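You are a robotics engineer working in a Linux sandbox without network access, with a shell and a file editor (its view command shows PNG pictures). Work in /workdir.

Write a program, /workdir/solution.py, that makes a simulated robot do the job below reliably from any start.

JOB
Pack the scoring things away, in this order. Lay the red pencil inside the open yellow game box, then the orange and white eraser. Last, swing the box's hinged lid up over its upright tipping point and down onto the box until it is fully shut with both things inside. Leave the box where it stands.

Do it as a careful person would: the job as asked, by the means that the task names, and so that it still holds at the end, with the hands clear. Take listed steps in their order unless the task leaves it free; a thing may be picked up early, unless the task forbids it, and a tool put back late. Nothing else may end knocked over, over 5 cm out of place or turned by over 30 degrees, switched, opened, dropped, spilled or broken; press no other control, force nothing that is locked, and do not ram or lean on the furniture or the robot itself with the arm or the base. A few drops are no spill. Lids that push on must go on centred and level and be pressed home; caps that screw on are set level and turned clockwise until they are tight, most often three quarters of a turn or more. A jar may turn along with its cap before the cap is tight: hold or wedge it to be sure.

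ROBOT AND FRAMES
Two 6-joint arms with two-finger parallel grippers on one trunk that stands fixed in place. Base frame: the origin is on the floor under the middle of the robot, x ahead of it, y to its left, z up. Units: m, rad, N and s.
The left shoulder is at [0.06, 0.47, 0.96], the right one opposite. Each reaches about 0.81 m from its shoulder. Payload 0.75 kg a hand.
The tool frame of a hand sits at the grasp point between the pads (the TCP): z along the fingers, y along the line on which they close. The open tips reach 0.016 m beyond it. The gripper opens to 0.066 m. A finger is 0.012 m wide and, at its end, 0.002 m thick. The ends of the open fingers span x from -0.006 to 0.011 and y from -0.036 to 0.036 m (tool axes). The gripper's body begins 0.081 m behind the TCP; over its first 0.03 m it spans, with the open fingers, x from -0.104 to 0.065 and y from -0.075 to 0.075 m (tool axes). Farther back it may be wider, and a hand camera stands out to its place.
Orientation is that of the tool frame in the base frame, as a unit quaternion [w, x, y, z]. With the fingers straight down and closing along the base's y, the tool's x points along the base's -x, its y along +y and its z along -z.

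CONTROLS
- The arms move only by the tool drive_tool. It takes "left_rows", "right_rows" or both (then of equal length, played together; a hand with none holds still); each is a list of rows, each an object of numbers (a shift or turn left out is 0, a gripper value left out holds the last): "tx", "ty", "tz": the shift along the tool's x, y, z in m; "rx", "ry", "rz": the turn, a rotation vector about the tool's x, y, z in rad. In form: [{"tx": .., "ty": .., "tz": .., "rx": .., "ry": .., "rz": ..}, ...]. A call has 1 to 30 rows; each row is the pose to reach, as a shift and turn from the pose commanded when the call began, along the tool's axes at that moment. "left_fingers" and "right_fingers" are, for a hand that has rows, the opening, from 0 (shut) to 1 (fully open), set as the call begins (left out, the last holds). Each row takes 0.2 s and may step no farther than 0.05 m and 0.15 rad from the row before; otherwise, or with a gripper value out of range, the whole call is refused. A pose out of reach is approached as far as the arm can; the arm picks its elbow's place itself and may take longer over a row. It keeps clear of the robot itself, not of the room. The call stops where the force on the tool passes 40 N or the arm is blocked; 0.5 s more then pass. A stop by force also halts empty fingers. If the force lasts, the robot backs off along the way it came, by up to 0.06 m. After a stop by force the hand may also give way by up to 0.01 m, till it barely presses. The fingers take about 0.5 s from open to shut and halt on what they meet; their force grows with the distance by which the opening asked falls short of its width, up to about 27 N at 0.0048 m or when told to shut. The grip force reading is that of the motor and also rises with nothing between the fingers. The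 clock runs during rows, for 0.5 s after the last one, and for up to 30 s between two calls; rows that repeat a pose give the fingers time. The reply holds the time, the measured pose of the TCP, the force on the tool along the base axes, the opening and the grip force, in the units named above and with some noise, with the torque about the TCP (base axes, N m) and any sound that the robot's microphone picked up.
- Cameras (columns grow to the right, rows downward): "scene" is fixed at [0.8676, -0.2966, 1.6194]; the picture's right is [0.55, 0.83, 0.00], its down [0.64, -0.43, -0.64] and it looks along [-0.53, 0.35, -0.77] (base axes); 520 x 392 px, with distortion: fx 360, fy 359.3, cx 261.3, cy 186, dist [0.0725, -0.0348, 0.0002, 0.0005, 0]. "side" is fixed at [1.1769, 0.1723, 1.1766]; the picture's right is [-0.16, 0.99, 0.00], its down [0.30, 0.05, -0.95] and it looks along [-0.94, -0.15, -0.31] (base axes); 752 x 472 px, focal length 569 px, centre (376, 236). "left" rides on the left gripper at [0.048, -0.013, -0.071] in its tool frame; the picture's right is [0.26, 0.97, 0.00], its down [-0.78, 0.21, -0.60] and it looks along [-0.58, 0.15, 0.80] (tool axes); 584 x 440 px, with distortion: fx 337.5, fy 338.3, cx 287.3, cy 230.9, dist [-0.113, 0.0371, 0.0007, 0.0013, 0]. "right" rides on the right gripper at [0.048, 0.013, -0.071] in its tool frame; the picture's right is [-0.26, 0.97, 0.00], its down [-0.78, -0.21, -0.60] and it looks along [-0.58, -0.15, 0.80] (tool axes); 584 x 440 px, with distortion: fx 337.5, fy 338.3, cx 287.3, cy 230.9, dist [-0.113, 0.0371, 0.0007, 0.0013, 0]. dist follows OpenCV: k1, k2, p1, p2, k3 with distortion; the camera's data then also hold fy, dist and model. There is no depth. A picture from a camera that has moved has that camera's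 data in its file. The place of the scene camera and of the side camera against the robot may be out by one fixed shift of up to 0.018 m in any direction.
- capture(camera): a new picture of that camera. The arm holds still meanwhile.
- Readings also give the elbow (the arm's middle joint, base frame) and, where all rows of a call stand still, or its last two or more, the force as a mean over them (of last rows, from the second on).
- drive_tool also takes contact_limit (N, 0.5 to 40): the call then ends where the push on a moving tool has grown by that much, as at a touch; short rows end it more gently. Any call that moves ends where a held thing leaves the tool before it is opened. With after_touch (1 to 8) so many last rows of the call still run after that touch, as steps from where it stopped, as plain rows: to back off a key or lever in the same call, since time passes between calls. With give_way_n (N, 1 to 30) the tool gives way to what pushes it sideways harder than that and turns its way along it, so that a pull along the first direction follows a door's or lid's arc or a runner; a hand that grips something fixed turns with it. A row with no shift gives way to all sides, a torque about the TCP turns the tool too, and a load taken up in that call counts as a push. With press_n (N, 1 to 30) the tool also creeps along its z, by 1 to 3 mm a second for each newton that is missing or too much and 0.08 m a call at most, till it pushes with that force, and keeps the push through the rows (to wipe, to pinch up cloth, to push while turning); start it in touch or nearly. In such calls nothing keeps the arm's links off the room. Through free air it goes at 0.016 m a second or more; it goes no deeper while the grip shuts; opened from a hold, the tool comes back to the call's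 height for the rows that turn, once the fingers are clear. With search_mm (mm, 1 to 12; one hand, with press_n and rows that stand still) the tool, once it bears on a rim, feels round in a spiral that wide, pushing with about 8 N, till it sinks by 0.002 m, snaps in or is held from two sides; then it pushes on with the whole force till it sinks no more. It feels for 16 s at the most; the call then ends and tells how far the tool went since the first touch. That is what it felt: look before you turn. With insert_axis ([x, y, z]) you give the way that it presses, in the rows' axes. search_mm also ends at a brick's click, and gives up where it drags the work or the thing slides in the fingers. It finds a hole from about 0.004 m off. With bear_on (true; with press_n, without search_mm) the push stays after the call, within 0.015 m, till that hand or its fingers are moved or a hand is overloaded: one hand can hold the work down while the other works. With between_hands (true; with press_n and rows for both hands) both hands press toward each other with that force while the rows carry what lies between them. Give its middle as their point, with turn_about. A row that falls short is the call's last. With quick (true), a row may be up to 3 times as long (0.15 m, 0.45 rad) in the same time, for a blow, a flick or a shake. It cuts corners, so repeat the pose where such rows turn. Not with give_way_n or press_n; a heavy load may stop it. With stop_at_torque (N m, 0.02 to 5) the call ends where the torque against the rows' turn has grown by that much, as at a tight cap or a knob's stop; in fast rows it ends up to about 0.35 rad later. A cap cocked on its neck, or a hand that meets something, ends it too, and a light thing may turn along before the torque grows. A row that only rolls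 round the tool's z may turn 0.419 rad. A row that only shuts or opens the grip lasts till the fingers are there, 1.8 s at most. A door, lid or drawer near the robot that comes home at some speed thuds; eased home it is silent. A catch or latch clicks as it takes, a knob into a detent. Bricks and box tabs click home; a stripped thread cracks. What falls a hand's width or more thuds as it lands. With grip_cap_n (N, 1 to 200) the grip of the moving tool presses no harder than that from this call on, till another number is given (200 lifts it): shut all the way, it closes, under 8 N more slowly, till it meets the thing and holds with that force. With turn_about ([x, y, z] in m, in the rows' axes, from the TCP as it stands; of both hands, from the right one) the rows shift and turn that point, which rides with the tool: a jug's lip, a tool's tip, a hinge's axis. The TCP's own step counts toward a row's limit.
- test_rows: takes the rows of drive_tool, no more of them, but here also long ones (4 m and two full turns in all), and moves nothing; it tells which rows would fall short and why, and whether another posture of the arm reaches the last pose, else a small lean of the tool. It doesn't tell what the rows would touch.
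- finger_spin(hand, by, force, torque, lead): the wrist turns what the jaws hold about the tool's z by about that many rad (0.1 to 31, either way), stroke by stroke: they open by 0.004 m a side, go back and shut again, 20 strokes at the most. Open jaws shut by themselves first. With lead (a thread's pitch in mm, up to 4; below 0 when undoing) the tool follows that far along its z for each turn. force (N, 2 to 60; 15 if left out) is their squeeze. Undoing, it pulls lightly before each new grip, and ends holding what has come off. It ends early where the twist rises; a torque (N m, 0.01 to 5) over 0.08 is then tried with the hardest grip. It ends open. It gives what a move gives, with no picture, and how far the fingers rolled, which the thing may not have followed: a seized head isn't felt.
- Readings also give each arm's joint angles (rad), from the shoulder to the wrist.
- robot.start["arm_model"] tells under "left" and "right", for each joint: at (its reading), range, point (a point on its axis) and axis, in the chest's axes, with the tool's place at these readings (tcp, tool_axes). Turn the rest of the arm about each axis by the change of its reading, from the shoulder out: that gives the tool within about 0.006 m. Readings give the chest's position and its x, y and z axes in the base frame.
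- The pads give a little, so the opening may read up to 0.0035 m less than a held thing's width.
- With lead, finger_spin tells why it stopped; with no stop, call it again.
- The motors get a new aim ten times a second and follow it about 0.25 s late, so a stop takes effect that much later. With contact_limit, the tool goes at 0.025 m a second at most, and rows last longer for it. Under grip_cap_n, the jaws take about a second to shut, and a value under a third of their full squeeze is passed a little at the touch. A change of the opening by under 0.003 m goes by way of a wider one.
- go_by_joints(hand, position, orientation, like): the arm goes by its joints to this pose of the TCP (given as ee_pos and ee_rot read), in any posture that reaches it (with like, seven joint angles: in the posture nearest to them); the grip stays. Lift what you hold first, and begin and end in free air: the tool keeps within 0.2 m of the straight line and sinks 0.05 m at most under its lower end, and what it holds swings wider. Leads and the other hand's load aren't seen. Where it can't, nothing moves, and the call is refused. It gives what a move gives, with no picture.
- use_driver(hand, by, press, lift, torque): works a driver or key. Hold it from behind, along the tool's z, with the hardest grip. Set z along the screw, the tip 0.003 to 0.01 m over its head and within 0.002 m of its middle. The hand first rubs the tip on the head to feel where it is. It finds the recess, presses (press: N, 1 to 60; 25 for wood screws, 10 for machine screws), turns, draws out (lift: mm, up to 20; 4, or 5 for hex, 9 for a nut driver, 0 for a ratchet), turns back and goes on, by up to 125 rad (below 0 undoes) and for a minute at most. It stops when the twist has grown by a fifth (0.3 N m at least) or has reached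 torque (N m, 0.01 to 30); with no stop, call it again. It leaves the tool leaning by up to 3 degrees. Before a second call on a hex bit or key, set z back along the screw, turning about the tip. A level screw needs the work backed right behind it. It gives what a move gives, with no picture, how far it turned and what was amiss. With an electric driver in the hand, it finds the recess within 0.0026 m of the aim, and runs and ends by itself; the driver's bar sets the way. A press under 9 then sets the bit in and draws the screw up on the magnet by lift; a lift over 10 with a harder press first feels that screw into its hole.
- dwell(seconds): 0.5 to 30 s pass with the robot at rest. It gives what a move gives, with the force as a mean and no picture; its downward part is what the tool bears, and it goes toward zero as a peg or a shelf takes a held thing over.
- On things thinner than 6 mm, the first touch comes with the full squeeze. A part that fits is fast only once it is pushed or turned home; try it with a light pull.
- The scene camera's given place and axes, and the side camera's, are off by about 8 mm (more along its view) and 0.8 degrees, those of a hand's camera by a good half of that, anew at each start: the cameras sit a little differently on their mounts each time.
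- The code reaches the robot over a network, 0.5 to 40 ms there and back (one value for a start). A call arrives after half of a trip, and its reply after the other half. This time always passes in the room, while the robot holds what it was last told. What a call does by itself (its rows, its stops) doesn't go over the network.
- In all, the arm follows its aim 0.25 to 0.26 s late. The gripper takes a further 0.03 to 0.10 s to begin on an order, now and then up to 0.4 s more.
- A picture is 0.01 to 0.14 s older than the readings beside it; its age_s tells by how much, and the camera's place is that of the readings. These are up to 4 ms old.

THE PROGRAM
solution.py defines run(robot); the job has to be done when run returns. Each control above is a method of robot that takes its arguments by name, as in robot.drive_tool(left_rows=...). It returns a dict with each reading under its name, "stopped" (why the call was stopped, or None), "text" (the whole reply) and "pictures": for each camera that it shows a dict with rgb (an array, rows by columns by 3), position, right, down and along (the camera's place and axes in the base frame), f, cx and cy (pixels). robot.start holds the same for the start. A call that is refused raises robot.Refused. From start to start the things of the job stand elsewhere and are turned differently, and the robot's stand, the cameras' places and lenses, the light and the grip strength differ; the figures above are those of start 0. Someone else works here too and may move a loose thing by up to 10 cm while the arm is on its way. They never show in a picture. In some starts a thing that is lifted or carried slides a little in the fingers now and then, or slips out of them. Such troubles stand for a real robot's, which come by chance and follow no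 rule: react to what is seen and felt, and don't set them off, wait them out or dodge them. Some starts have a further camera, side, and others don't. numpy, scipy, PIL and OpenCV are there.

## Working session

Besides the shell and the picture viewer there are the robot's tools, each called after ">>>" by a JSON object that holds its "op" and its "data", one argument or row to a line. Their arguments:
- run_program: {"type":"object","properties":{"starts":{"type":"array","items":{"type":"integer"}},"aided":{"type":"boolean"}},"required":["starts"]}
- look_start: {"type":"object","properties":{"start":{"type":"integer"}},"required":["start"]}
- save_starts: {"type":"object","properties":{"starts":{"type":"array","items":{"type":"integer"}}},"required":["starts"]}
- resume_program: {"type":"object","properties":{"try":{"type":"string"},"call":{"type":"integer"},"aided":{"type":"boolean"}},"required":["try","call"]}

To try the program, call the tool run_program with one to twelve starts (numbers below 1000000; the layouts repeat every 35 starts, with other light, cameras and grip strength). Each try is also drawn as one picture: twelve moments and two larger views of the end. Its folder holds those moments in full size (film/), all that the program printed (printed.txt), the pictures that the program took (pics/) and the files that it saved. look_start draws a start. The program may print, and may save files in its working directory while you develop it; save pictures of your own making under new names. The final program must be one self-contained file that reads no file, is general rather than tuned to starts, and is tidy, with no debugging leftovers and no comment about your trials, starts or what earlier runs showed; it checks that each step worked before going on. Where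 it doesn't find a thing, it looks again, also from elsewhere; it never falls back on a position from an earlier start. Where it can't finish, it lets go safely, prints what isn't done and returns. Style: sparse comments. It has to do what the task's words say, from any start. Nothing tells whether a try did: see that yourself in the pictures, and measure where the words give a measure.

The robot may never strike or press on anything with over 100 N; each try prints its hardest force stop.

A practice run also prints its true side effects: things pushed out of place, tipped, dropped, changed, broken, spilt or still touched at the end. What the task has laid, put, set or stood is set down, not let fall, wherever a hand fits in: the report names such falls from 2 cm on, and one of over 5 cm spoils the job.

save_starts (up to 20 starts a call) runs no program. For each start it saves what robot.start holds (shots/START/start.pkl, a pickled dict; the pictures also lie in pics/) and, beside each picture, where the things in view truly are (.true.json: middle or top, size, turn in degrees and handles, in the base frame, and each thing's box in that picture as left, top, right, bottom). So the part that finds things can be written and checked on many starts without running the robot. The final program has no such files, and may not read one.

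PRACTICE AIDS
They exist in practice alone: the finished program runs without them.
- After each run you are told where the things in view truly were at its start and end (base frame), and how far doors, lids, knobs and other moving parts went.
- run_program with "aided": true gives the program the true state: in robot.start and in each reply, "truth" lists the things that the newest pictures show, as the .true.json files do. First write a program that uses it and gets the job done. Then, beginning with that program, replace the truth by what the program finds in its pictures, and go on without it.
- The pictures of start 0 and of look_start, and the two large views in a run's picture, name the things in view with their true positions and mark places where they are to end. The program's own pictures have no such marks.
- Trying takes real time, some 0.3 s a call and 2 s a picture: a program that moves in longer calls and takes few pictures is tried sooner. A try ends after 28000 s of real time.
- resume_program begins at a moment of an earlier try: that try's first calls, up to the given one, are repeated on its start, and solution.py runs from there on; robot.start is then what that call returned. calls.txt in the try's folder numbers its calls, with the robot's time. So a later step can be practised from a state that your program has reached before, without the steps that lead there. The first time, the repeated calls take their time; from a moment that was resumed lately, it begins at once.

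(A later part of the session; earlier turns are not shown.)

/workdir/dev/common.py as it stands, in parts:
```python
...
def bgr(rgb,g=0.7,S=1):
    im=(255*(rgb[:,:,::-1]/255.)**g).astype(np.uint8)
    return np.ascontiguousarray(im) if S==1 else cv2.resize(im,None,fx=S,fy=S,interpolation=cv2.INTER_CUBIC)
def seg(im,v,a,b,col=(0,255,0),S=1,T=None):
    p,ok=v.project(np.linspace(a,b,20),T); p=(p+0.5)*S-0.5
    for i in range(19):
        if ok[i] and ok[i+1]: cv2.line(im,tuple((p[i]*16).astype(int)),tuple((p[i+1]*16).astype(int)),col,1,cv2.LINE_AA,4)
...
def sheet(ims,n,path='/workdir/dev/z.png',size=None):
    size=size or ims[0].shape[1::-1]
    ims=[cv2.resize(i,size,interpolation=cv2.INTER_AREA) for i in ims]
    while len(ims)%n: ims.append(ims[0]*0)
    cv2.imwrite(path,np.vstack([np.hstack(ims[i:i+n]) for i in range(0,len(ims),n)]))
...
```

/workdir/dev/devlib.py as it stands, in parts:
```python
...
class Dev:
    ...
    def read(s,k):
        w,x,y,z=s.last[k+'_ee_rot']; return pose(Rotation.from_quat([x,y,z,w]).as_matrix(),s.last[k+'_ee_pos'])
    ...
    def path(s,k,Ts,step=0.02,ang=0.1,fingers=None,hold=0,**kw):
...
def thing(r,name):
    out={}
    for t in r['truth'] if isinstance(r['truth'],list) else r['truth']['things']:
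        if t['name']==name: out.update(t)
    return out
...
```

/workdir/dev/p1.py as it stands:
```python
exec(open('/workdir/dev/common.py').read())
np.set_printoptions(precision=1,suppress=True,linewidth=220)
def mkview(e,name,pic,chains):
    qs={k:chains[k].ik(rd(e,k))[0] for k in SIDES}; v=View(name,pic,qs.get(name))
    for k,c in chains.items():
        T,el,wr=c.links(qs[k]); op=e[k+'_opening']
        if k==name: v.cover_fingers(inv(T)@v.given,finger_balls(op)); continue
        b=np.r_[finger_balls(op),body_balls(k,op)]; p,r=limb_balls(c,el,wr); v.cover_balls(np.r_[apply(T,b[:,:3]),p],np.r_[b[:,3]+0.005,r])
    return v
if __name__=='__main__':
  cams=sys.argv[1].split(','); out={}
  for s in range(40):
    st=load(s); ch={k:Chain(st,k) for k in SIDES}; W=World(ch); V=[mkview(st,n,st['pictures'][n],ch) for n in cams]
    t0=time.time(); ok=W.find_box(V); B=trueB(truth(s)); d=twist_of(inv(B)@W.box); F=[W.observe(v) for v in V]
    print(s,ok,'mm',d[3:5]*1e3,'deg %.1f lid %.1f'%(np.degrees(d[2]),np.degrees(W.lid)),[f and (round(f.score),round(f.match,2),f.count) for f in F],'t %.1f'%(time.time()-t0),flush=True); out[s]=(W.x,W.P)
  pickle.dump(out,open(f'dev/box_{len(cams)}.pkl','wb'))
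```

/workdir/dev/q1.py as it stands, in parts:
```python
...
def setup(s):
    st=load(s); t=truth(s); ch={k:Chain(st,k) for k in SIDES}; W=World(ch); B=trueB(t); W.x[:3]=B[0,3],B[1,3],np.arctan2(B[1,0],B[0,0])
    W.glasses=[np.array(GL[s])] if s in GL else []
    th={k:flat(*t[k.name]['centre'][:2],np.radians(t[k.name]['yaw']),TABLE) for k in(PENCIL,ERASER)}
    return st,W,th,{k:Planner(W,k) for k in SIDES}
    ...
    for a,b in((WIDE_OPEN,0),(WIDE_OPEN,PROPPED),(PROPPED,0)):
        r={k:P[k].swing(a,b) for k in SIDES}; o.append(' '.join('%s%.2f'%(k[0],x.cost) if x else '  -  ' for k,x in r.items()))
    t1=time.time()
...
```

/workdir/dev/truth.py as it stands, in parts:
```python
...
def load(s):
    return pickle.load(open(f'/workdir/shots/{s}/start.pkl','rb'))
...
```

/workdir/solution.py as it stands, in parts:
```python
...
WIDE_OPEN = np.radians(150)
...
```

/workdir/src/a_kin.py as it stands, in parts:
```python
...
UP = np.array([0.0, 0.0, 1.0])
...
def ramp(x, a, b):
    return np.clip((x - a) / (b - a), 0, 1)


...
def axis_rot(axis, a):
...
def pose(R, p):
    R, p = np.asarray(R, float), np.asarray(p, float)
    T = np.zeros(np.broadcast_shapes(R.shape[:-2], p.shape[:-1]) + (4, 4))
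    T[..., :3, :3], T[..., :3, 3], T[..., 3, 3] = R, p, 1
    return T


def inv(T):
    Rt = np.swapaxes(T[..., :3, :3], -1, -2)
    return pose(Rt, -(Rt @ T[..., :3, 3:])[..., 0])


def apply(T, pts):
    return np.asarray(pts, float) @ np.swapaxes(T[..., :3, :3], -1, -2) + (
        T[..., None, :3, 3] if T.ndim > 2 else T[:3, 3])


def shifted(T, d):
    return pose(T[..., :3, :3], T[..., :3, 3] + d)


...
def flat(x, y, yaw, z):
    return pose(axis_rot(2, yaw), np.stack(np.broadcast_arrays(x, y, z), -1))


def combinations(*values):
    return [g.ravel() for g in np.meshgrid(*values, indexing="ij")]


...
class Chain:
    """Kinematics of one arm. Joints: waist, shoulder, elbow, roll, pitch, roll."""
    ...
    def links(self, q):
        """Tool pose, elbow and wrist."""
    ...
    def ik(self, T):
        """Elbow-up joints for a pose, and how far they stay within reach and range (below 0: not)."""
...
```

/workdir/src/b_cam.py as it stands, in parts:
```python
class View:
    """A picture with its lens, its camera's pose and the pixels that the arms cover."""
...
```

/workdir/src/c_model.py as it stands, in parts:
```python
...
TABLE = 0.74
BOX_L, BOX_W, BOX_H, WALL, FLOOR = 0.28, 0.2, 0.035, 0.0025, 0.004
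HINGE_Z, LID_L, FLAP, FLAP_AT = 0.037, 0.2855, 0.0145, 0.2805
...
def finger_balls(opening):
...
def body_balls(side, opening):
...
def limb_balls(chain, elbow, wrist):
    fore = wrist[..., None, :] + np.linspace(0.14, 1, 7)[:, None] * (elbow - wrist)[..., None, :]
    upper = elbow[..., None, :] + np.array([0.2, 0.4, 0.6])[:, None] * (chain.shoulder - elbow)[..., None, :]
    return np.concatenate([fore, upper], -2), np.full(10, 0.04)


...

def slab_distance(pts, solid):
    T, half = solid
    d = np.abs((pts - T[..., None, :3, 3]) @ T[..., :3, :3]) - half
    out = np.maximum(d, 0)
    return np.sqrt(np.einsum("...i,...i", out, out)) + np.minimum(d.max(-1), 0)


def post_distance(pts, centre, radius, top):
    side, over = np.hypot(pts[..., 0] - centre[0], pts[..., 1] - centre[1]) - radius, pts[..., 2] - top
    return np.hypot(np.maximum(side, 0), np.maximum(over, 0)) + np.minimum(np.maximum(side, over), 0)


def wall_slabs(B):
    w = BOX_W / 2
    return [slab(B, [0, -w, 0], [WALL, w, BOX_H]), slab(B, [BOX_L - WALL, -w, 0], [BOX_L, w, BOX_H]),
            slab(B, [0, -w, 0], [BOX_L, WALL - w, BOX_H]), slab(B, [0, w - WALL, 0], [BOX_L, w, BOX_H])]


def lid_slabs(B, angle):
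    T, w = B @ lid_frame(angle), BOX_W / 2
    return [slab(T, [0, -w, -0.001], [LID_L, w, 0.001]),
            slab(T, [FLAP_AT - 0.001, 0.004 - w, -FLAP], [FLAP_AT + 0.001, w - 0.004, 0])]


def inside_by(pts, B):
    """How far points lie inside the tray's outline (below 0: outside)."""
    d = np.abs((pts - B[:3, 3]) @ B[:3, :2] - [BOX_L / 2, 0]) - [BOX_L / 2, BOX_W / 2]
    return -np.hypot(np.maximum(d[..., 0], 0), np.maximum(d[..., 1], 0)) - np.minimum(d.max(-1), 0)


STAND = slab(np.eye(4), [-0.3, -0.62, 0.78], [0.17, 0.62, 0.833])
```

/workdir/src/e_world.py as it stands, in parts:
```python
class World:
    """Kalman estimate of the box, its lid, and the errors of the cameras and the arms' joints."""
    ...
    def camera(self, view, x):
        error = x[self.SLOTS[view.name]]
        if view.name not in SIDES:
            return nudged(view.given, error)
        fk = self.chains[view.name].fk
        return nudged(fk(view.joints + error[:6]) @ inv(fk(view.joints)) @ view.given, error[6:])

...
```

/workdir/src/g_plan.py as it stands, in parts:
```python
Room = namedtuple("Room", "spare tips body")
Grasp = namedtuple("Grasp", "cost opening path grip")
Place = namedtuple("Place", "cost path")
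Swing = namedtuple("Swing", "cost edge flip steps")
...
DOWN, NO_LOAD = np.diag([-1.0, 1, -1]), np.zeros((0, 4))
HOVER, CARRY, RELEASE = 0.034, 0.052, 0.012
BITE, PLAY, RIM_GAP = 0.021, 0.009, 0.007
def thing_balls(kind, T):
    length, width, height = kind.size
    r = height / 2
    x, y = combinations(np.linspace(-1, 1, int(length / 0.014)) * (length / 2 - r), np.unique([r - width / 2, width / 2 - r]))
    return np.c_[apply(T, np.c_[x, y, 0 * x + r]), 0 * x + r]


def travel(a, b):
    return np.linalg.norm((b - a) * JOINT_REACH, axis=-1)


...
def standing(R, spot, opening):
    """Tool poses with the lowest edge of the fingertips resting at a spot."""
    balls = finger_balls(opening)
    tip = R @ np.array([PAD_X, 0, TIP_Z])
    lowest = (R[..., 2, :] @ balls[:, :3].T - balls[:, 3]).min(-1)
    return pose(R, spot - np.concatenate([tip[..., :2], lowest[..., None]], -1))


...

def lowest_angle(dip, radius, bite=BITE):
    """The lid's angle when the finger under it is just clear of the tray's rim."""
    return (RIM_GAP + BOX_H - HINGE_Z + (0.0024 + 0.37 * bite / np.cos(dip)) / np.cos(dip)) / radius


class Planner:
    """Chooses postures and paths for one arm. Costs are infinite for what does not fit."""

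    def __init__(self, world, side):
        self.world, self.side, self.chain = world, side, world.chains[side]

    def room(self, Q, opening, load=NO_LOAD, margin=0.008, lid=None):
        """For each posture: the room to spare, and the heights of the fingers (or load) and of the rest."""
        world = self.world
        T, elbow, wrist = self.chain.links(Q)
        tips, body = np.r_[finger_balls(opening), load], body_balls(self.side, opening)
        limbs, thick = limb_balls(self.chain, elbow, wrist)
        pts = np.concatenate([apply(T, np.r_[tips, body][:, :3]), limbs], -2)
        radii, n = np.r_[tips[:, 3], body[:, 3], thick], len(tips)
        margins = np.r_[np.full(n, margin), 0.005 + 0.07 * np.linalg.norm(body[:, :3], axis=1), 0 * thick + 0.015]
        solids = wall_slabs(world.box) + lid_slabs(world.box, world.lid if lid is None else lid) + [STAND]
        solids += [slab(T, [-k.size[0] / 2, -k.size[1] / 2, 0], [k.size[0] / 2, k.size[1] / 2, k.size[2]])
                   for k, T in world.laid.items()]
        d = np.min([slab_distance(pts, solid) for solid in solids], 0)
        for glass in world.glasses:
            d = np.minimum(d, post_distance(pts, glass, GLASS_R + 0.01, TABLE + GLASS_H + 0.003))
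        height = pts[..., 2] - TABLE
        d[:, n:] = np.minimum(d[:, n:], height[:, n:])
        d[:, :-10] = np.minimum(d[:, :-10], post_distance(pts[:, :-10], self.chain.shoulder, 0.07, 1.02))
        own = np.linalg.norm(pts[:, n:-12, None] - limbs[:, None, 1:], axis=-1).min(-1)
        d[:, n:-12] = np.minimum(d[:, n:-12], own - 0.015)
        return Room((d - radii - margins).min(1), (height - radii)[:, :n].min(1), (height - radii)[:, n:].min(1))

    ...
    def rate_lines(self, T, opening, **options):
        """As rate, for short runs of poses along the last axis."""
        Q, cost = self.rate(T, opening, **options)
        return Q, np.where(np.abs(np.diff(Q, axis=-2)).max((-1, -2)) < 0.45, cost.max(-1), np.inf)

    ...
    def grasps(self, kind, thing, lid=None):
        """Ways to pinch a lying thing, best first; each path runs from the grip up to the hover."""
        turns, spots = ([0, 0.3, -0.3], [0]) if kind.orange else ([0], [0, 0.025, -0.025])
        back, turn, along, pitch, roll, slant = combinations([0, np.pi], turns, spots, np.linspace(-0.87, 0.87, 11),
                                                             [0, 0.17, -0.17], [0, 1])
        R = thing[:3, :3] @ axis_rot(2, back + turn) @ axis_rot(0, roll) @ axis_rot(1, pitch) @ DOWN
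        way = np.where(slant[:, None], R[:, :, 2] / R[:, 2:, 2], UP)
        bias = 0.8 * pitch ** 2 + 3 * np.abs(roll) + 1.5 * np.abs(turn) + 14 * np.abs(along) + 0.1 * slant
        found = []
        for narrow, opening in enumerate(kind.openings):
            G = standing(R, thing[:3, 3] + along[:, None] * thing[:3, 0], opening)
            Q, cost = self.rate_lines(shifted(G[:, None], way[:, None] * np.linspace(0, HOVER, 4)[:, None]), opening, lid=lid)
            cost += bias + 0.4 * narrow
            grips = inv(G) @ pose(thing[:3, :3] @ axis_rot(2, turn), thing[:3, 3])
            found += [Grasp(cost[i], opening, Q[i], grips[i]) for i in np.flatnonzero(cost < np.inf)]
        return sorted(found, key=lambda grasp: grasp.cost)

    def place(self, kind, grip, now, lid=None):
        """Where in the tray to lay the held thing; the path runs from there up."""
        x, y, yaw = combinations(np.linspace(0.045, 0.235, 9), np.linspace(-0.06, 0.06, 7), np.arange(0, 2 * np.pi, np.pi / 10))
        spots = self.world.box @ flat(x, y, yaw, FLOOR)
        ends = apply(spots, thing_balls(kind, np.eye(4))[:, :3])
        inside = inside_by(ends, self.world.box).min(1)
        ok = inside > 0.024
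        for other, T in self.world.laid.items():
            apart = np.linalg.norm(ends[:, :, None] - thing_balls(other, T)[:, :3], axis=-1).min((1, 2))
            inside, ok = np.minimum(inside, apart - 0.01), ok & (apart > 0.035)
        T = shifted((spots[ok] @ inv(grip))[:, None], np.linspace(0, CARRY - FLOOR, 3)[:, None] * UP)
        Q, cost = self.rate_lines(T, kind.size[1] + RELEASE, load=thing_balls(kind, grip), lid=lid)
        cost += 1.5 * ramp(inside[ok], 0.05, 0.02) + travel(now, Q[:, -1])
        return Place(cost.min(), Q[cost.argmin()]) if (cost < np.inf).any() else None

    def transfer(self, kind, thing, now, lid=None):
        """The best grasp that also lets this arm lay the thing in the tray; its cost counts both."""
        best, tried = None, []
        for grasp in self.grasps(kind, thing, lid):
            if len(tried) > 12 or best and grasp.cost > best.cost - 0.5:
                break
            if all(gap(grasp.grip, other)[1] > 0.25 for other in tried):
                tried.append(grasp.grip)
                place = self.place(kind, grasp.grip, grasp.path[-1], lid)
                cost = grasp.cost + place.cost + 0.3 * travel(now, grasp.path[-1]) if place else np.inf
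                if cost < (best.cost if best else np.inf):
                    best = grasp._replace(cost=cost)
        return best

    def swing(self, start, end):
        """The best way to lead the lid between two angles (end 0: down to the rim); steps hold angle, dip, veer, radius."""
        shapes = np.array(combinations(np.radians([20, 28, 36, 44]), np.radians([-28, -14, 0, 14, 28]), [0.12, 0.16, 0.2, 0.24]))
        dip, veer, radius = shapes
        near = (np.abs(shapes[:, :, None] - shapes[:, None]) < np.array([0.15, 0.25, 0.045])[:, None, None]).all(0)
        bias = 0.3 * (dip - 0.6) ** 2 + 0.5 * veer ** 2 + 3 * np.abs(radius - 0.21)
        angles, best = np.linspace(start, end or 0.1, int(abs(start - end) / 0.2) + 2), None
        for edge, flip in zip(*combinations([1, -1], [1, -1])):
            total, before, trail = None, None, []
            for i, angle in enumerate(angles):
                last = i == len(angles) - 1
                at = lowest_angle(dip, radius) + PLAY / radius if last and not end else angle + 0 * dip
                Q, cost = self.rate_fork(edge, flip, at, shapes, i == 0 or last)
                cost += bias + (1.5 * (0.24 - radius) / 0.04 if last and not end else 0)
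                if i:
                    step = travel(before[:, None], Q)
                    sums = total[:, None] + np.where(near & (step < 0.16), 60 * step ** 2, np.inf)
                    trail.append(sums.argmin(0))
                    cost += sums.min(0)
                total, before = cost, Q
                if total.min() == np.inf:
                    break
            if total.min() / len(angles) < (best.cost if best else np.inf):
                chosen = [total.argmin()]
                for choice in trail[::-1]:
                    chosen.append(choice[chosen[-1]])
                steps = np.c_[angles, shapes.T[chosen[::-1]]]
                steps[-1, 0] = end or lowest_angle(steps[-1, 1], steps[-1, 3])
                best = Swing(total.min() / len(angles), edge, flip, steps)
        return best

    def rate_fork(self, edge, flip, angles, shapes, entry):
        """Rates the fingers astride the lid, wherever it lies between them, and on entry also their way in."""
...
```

View /workdir/dev/z.png

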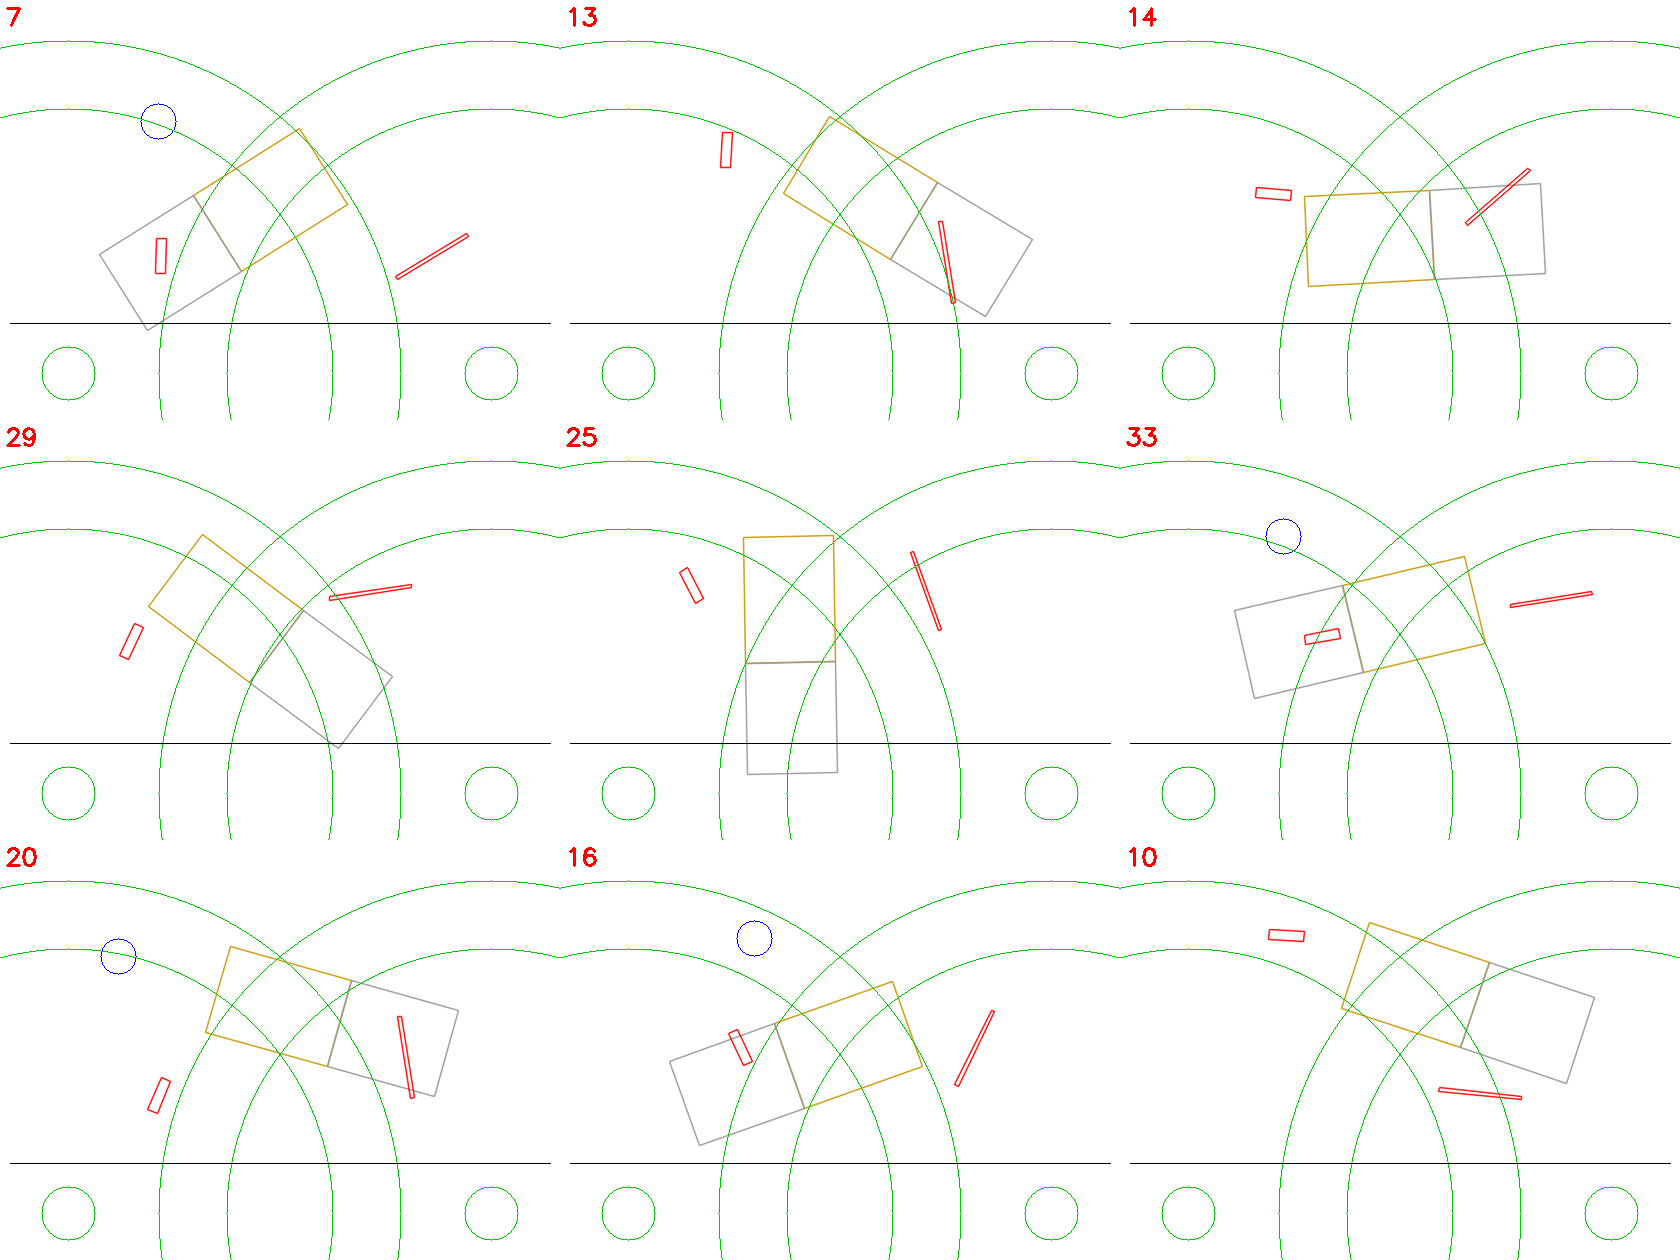

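```bash
cd /workdir; python3 - <<'E'
p='src/g_plan.py'; s=open(p).read()
def rep(a,b):
    global s
    assert s.count(a)==1,(s.count(a),a); s=s.replace(a,b)
def block(a,b,new):
    global s
    s=s[:s.index(a)]+new+s[s.index(b):]
block('def lowest_angle','class Planner','''def lowest_angle(dip, veer, radius, bite=BITE):
    """The lid's angle when the finger under it is just clear of the tray's rim."""
    from_tip = (bite + 0.012 * np.abs(np.sin(veer))) / (np.cos(dip) * np.cos(veer))
    thickness = (0.0024 + 0.37 * from_tip) * np.hypot(1, np.tan(dip) / np.cos(veer))
    return (RIM_GAP + thickness + BOX_H - HINGE_Z) / radius


''')
rep('lowest_angle(dip, radius) + PLAY','lowest_angle(*shapes) + PLAY')
rep('lowest_angle(steps[-1, 1], steps[-1, 3])','lowest_angle(*steps[-1, 1:])')
rep('np.radians([20, 28, 36, 44]), np.radians([-28, -14, 0, 14, 28])','np.radians([20, 28, 36, 44]), np.radians(range(-42, 43, 14))')
rep('''        solids = wall_slabs(world.box) + lid_slabs(world.box, world.lid if lid is None else lid) + [STAND]
''','''        solids = lid_slabs(world.box, world.lid if lid is None else lid) + [STAND]
''')
rep('''        d = np.min([slab_distance(pts, solid) for solid in solids], 0)
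''','''        d = np.min([wall_distance(pts, world.box)] + [slab_distance(pts, solid) for solid in solids], 0)
''')
rep("grips = inv(G) @ pose(thing[:3, :3] @ axis_rot(2, turn), thing[:3, 3])","grips = inv(G) @ pose(thing[:3, :3] @ axis_rot(2, back + turn), thing[:3, 3])")
rep("found += [Grasp(cost[i], opening, Q[i], grips[i])","found += [Grasp(cost[i], pitch[i], opening, Q[i], grips[i])")
rep('"cost opening path grip"','"cost pitch opening path grip"')
rep('HOVER, CARRY, RELEASE = 0.034, 0.052, 0.012','HOVER, CARRY, RELEASE = 0.034, 0.052, 0.01')
block('    def place(','    def swing(','''    def place(self, kind, grip, now, lid=None):
        """Where in the tray to lay the held thing, if need be rolled about its length; the path runs from there up."""
        x, y, yaw = combinations(np.linspace(0.04, 0.24, 9), np.linspace(-0.066, 0.066, 7), np.arange(0, 2 * np.pi, np.pi / 12))
        spots = self.world.box @ flat(x, y, yaw, FLOOR)
        ends = apply(spots, thing_balls(kind, np.eye(4))[:, :3])
        inside = inside_by(ends, self.world.box).min(1)
        ok = inside > 0.022
        for other, T in self.world.laid.items():
            apart = np.linalg.norm(ends[:, :, None] - thing_balls(other, T)[:, :3], axis=-1).min((1, 2))
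            inside, ok = np.minimum(inside, apart - 0.01), ok & (apart > 0.032)
        best, opening = Place(np.inf, None), kind.size[1] + RELEASE
        for roll in np.array([0, 1, -1, 2, -2]) * (0.2 if kind.orange else 0.3):
            if best.cost < 1.2 + 3 * abs(roll):
                break
            G = standing(spots[ok, :3, :3] @ axis_rot(0, roll) @ grip[:3, :3].T, spots[ok, :3, 3], opening)
            G[:, :2, 3] += (spots[ok] - G @ grip)[:, :2, 3]
            T = shifted(G[:, None], np.linspace(0, CARRY - FLOOR, 3)[:, None] * UP)
            Q, cost = self.rate_lines(T, opening, load=thing_balls(kind, grip), lid=lid)
            cost += 1.5 * ramp(inside[ok], 0.05, 0.02) + travel(now, Q[:, -1]) + 2 * abs(roll)
            if cost.min(initial=np.inf) < best.cost:
                best = Place(cost.min(), Q[cost.argmin()])
        return best

    def transfer(self, kind, thing, now, lid=None):
        """The best grasp that also lets this arm lay the thing in the tray; its cost counts both."""
        best, tried = Grasp(np.inf, 0, 0, None, None), set()
        for grasp in self.grasps(kind, thing, lid):
            if grasp.pitch not in tried and grasp.cost < best.cost - 0.6:
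                tried.add(grasp.pitch)
                cost = self.place(kind, grasp.grip, grasp.path[-1], lid).cost + 0.3 * travel(now, grasp.path[-1])
                if grasp.cost + cost < best.cost:
                    best = grasp._replace(cost=grasp.cost + cost)
        return best

''')
rep("int(abs(start - end) / 0.2) + 2), None","int(abs(start - end) / 0.2) + 2), Swing(np.inf, 0, 0, None)")
rep("< (best.cost if best else np.inf):","< best.cost:")
rep('''        return Place(cost.min(), Q[cost.argmin()]) if (cost < np.inf).any() else None
''','''        return Place(cost.min(), Q[cost.argmin()])
''')
open(p,'w').write(s)
p='src/c_model.py'; s=open(p).read()
block('def post_distance','def wall_slabs','''def corner_distance(side, over):
    return np.hypot(np.maximum(side, 0), np.maximum(over, 0)) + np.minimum(np.maximum(side, over), 0)


def post_distance(pts, centre, radius, top):
    return corner_distance(np.hypot(pts[..., 0] - centre[0], pts[..., 1] - centre[1]) - radius, pts[..., 2] - top)


def wall_distance(pts, B):
    return corner_distance(np.abs(inside_by(pts, B) - WALL / 2) - WALL / 2, pts[..., 2] - TABLE - BOX_H)


''')
rep("return -np.hypot(np.maximum(d[..., 0], 0), np.maximum(d[..., 1], 0)) - np.minimum(d.max(-1), 0)","return -corner_distance(d[..., 0], d[..., 1])")
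block('def slab_distance','def corner_distance','''def slab_distance(pts, solid):
    T, half = solid
    x, y, z = np.moveaxis(np.abs((pts - T[:3, 3]) @ T[:3, :3]) - half, -1, 0)
    return corner_distance(corner_distance(x, y), z)


''')
rep("return np.hypot(np.maximum(side, 0), np.maximum(over, 0)) +","return np.sqrt(np.maximum(side, 0) ** 2 + np.maximum(over, 0) ** 2) +")
open(p,'w').write(s)
E
sed -i "s/ if x else '  -  '/ if x.cost<np.inf else '  -  '/g" dev/q1.py
export OMP_NUM_THREADS=1; time (python3 dev/q1.py 0 > /tmp/a.txt &  python3 dev/q1.py 1 > /tmp/b.txt; wait); cat /tmp/a.txt /tmp/b.txt | sort -n
```

```text
0 l0.93 r0.91 | l0.83 r0.88 | l0.96 r0.88 |   -   r0.84 |   -   r0.84 | l2.69   -   | l2.98   -   t 1.4 0.4
1   -   r0.96 |   -   r0.77 |   -   r0.88 |   -   r0.99 |   -   r0.99 | l1.06   -   | l1.06   -   t 0.8 0.3
2 l1.28 r0.95 | l0.81 r0.78 | l1.41 r0.85 |   -   r1.82 |   -   r1.82 | l1.74   -   |   -     -   t 1.4 1.0
3   -   r0.94 |   -   r0.77 |   -   r0.90 | l2.11 r1.06 | l2.11 r1.06 | l1.65   -   | l1.65   -   t 0.7 0.5
4   -   r1.08 |   -   r0.81 | l1.24 r1.04 |   -   r1.79 |   -   r2.28 | l1.25   -   | l1.25   -   t 0.9 0.7
5 l0.94 r1.24 | l0.86 r0.80 | l0.87 r1.30 |   -   r2.80 |   -   r4.74 | l0.99   -   | l0.99   -   t 1.2 0.6
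6 l1.12 r0.88 | l0.80 r0.79 | l1.28 r0.89 |   -   r0.79 |   -   r1.78 |   -   r1.69 |   -     -   t 1.5 0.8
7 l1.11 r0.93 | l0.79 r0.90 | l1.23 r0.89 |   -   r1.72 |   -   r1.72 |   -     -   |   -     -   t 1.5 1.9
8 l1.12 r0.91 | l0.80 r0.89 | l1.23 r0.88 |   -   r0.89 |   -   r0.89 | l2.67   -   | l3.94   -   t 1.4 0.7
9 l0.90 r0.90 | l0.84 r0.86 | l0.92 r0.89 |   -   r0.97 |   -   r1.05 | l2.17   -   | l2.41   -   t 1.4 0.4
10   -   r1.07 |   -   r0.80 | l0.94 r1.13 | l4.73 r1.89 | l4.73 r3.40 | l4.26   -   | l4.26   -   t 0.8 0.6
11 l0.91 r0.90 | l0.87 r0.86 | l0.90 r0.88 |   -   r1.39 |   -   r1.69 | l0.92   -   | l1.11   -   t 1.3 0.5
12   -   r0.91 |   -   r0.77 | l1.01 r0.95 |   -   r1.92 |   -   r1.66 | l0.81   -   | l0.81   -   t 0.9 0.4
13 l1.34 r1.04 | l1.10 r0.79 | l0.89 r1.13 |   -     -   |   -     -   | l1.39   -   | l1.39   -   t 1.2 0.4
14   -     -   |   -   r0.80 |   -     -   |   -     -   |   -   r2.26 | l0.78   -   | l0.78   -   t 0.8 0.6
15 l1.51 r0.90 | l0.81 r0.81 | l1.81 r0.92 |   -   r1.97 |   -   r1.97 | l2.81   -   |   -     -   t 1.2 1.1
16 l1.05 r1.01 | l0.79 r1.03 | l1.15 r0.90 |   -   r1.02 |   -   r1.02 | l4.55   -   | l3.84   -   t 1.7 1.7
17 l0.89 r1.53 | l0.80 r0.81 | l0.91 r1.78 |   -   r2.23 |   -     -   | l0.94   -   | l0.94   -   t 1.5 1.1
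18 l1.13 r0.96 | l1.37 r0.80 | l0.91 r1.00 |   -   r2.26 |   -   r2.65 | l0.94   -   | l0.94   -   t 1.5 1.0
19 l0.92 r1.07 | l0.91 r0.81 | l0.88 r1.10 |   -   r3.03 |   -   r3.54 | l0.86   -   | l0.88   -   t 1.8 0.9
20   -   r1.06 |   -   r0.80 | l0.91 r1.13 |   -     -   |   -   r3.39 | l1.25   -   | l1.25   -   t 1.2 0.6
21   -   r0.91 |   -   r0.78 |   -   r0.95 |   -   r1.10 |   -   r1.10 | l1.09   -   | l1.09   -   t 1.0 0.4
22 l0.90 r0.97 | l0.85 r0.82 | l0.89 r1.03 |   -   r3.76 |   -   r3.88 | l0.84   -   | l0.99   -   t 1.8 1.0
23 l0.90 r0.91 | l0.86 r0.83 | l0.89 r0.93 |   -   r2.56 |   -   r2.72 | l0.89   -   | l1.02   -   t 1.8 1.1
24 l0.97   -   | l0.77   -   | l0.87   -   |   -   r1.28 |   -   r1.28 | l4.37   -   | l1.13   -   t 1.1 0.5
25 l0.90 r0.98 | l0.86 r0.81 | l0.89 r1.05 |   -   r4.05 |   -   r4.05 | l0.80   -   | l1.03   -   t 1.7 0.8
26 l1.24 r0.93 | l0.80 r0.77 | l1.32 r0.90 |   -   r0.99 |   -   r0.99 | l1.06   -   |   -     -   t 1.9 1.5
27 l1.02 r1.19 | l1.10 r0.80 | l0.90 r1.32 | l2.41 r4.14 | l2.38 r5.23 | l1.28   -   | l1.28   -   t 1.6 0.9
28 l0.89 r0.89 | l0.81 r0.84 | l0.89 r0.89 |   -   r2.91 |   -   r3.01 | l1.60   -   | l2.53   -   t 1.8 1.1
29 l0.92   -   | l0.78 r0.86 | l0.96   -   |   -   r3.76 |   -     -   | l0.88   -   | l0.88   -   t 1.5 0.8
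30 l0.97 r1.22 | l0.84 r0.80 | l0.87 r1.28 |   -   r2.55 |   -   r4.38 | l1.01   -   | l1.01   -   t 1.8 1.0
31   -   r0.95 | l0.80 r0.87 |   -   r0.92 |   -   r0.92 |   -   r0.92 | l2.19   -   | l4.18   -   t 1.6 1.5
32 l1.17 r0.94 | l0.80 r0.90 | l1.31 r0.89 |   -   r1.14 |   -   r1.14 | l2.80   -   | l5.53   -   t 1.8 1.0
33 l1.04 r1.00 | l0.79 r1.06 | l1.11 r0.90 |   -   r1.03 |   -   r1.03 |   -     -   | l2.82   -   t 1.6 1.1
34 l0.97 r1.08 | l0.78 r0.79 | l0.87 r1.09 |   -   r1.47 |   -   r3.89 | l1.06   -   | l1.12   -   t 1.2 0.7
real	0m40.366s
user	1m16.072s
sys	0m2.006s
```

```bash
cd /workdir; cat > dev/q3.py <<'E'
exec(open('/workdir/dev/q1.py').read().split("\nif __name__=='__main__':\n  for s in range(int")[0])
def why(p,q,opening,lid,load=NO_LOAD,margin=0.008):
    W=p.world; T,el,wr=p.chain.links(q); tips,body=np.r_[finger_balls(opening),load],body_balls(p.side,opening); limbs,th=limb_balls(p.chain,el,wr)
    pts=np.r_[apply(T,np.r_[tips,body][:,:3]),limbs]; r=np.r_[tips[:,3],body[:,3],th]; n=len(tips)
    m=np.r_[np.full(n, margin), 0.005 + 0.07 * np.linalg.norm(body[:, :3], axis=1), 0 * th + 0.015]
    D={'wall':wall_distance(pts,W.box),'lid':np.min([slab_distance(pts,x) for x in lid_slabs(W.box,lid)],0),'stand':slab_distance(pts,STAND),'table':np.where(np.arange(len(r))>=n,pts[:,2]-TABLE,1)}
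    for g in W.glasses: D['glass']=post_distance(pts,g,0.05,TABLE+0.096)
    return {k:(round((v-r-m).min()*1e3),int((v-r-m).argmin()-n)) for k,v in D.items() if (v-r-m).min()<0.01}
if __name__=='__main__':
  for s,kind,side in((7,ERASER,'left'),(13,PENCIL,'right')):
    st,W,th,P=setup(s); p=P[side]
    x,y,yaw,pitch,roll=combinations(np.linspace(0.04,0.24,9),np.linspace(-0.066,0.066,7),np.arange(0,6.28,np.pi/12),np.linspace(-.87,.87,11),[0,.3,-.3,.6,-.6])
    S=W.box@flat(x,y,yaw,FLOOR); ok=inside_by(apply(S,thing_balls(kind,np.eye(4))[:,:3]),W.box).min(1)>0.02
    G=standing(S[:,:3,:3]@axis_rot(0,roll)@axis_rot(1,pitch)@DOWN,S[:,:3,3],0.02); Q,sl=p.chain.ik(G); ok&=sl>0.08
    for lid in(PROPPED,np.radians(90),WIDE_OPEN):
      sp=p.room(Q[ok],0.02,lid=lid).spare; I=np.flatnonzero(ok)
      print(s,ok.sum(),(sp>0).sum())
      for j in np.argsort(-sp)[:4]: i=I[j]; print('  ',np.r_[x[i],y[i],yaw[i],pitch[i],roll[i]],Q[i],round(sp[j]*1e3),why(p,Q[i],0.02,lid))
  st,W,th,P=setup(14)
  shapes=np.array(combinations(np.radians([20,28,36,44,52]),np.radians(range(-56,57,14)),[0.12,0.16,0.2,0.24]))
  for side in SIDES:
    for edge in(1,-1):
      for flip in(1,-1):
        print(side,edge,flip,[(P[side].rate_fork(edge,flip,a+0*shapes[0],shapes,False)[1]<9).sum() for a in np.radians([150,130,110,100,90,75,60,45,30,20,12,9])])
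E
OMP_NUM_THREADS=1 python3 dev/q3.py | sed 's/np.int64//g'
```

```text
7 19994 0
   [ 0.09 -0.02  1.57 -0.87  0.  ] [-1.19  1.07  1.07  0.88  1.33 -2.13] -5 {'wall': (-5, -18), 'lid': (2, 17), 'table': (5, 22)}
   [ 0.09 -0.02  1.83 -0.7  -0.3 ] [-1.16  0.97  1.2   0.82  1.19 -2.5 ] -5 {'wall': (-5, -18), 'lid': (-5, 29)}
   [ 0.09 -0.02  4.97  0.7   0.3 ] [-1.17  0.99  1.18  0.82  1.19  0.64] -5 {'wall': (-5, -1), 'lid': (-4, 29), 'table': (9, 18)}
   [ 0.09 -0.02  4.45  0.7  -0.3 ] [-1.16  1.06  1.02  0.75  1.34  1.51] -7 {'wall': (-5, -17), 'lid': (-7, 29), 'table': (9, 19)}
7 19994 0
   [ 0.11 -0.02  4.71  0.7   0.3 ] [-1.16  0.94  1.28  0.92  0.99  0.76] -5 {'wall': (-5, 4), 'lid': (-3, 27), 'table': (9, 18)}
   [ 0.09 -0.02  1.57 -0.87  0.  ] [-1.19  1.07  1.07  0.88  1.33 -2.13] -5 {'wall': (-5, -18), 'lid': (-4, 10), 'table': (5, 22)}
   [ 0.09 -0.02  4.71  0.7   0.  ] [-1.15  1.01  1.12  0.74  1.23  1.1 ] -5 {'wall': (5, -1), 'lid': (-5, 28), 'table': (10, 18)}
   [ 0.09 -0.02  4.45  0.7  -0.3 ] [-1.16  1.06  1.02  0.75  1.34  1.51] -5 {'wall': (-5, -17), 'lid': (-1, 28), 'table': (9, 19)}
7 19994 9234
   [ 0.16  0.    1.83 -0.   -0.3 ] [-0.88  0.97  1.04  0.05  0.84 -1.73] 55 {}
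   [ 0.16  0.02  1.57 -0.17 -0.3 ] [-0.88  0.97  1.04  0.18  0.82 -1.57] 54 {}
   [ 0.16  0.    1.57 -0.   -0.3 ] [-0.85  0.97  1.03 -0.06  0.84 -1.37] 52 {}
   [ 0.11 -0.02  4.97 -0.17  0.  ] [-0.83  0.99  0.98 -0.19  1.16  1.56] 52 {}
13 3914 0
   [ 0.11  0.02  0.52  0.35 -0.6 ] [ 1.07  1.07  0.96 -0.72  1.28 -0.09] -6 {'wall': (-6, -17), 'lid': (-3, 29)}
   [ 0.14  0.02  5.76 -0.35 -0.6 ] [ 1.07  1.12  0.85 -0.72  1.26  0.72] -6 {'wall': (-6, -18), 'lid': (-3, 29)}
   [ 0.11  0.02  5.76 -0.35 -0.6 ] [ 1.07  1.02  1.07 -0.75  1.18  0.81] -6 {'wall': (-6, -18), 'lid': (-5, 29)}
   [0.14 0.02 2.62 0.35 0.6 ] [ 1.07  1.11  0.88 -0.73  1.25 -2.4 ] -6 {'wall': (-6, -1), 'lid': (-3, 29)}
13 3914 0
   [ 0.11  0.02  0.52  0.35 -0.6 ] [ 1.07  1.07  0.96 -0.72  1.28 -0.09] -6 {'wall': (-6, -17), 'lid': (-1, 28)}
   [ 0.14  0.02  5.76 -0.35 -0.6 ] [ 1.07  1.12  0.85 -0.72  1.26  0.72] -6 {'wall': (-6, -18), 'lid': (-1, 29)}
   [ 0.11  0.02  5.76 -0.35 -0.6 ] [ 1.07  1.02  1.07 -0.75  1.18  0.81] -6 {'wall': (-6, -18), 'lid': (-3, 28)}
   [0.14 0.02 2.62 0.35 0.6 ] [ 1.07  1.11  0.88 -0.73  1.25 -2.4 ] -6 {'wall': (-6, -1), 'lid': (0, 28)}
13 3914 1805
   [ 0.14  0.    0.   -0.17  0.  ] [ 0.79  0.98  1.01  0.05  0.99 -0.26] 50 {}
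   [ 0.16  0.    5.24 -0.17  0.3 ] [0.78 0.95 1.09 0.11 0.77 0.76] 49 {}
   [ 0.16  0.    1.05 -0.17 -0.3 ] [ 0.78  0.94  1.1   0.12  0.77 -1.39] 49 {}
   [ 0.11  0.    0.79 -0.17  0.  ] [ 0.74  0.95  1.07  0.18  1.05 -1.15] 49 {}
left 1 1 [(0), (9), (25), (38), (50), (68), (80), (52), (28), (14), (0), (0)]
left 1 -1 [(0), (8), (26), (40), (51), (62), (68), (69), (39), (9), (0), (0)]
left -1 1 [(0), (0), (0), (0), (0), (0), (8), (9), (10), (17), (17), (17)]
left -1 -1 [(0), (0), (0), (0), (0), (0), (5), (12), (16), (17), (18), (17)]
right 1 1 [(42), (49), (78), (83), (88), (78), (68), (49), (23), (3), (0), (0)]
right 1 -1 [(42), (68), (71), (79), (85), (75), (67), (51), (24), (2), (0), (0)]
right -1 1 [(15), (4), (9), (7), (1), (0), (0), (0), (0), (0), (0), (0)]
right -1 -1 [(15), (10), (8), (4), (2), (0), (0), (0), (0), (0), (0), (0)]
```

```bash
cd /workdir; python3 - <<'E'
exec(open('/workdir/dev/p1.py').read().split("if __name__")[0])
X=pickle.load(open('dev/box_2.pkl','rb')); ims=[]
for s in (8,18,13,14):
    st=load(s); ch={k:Chain(st,k) for k in SIDES}; W=World(ch); W.x,W.P=X[s]; v=View('scene',st['pictures']['scene']); v.T=W.camera(v,W.x)
    im=bgr(v.rgb,0.5,2)
    for x,c in((0.17,(0,255,0)),(0.13,(0,0,255))): seg(im,v,[x,-.62,.833],[x,.62,.833],c,2)
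    seg(im,v,[.17,-.62,.78],[.17,.62,.78],(255,255,0),2)
    ims.append(im)
sheet(ims,2,size=(900,680))
E
```

```text
(no output)
```

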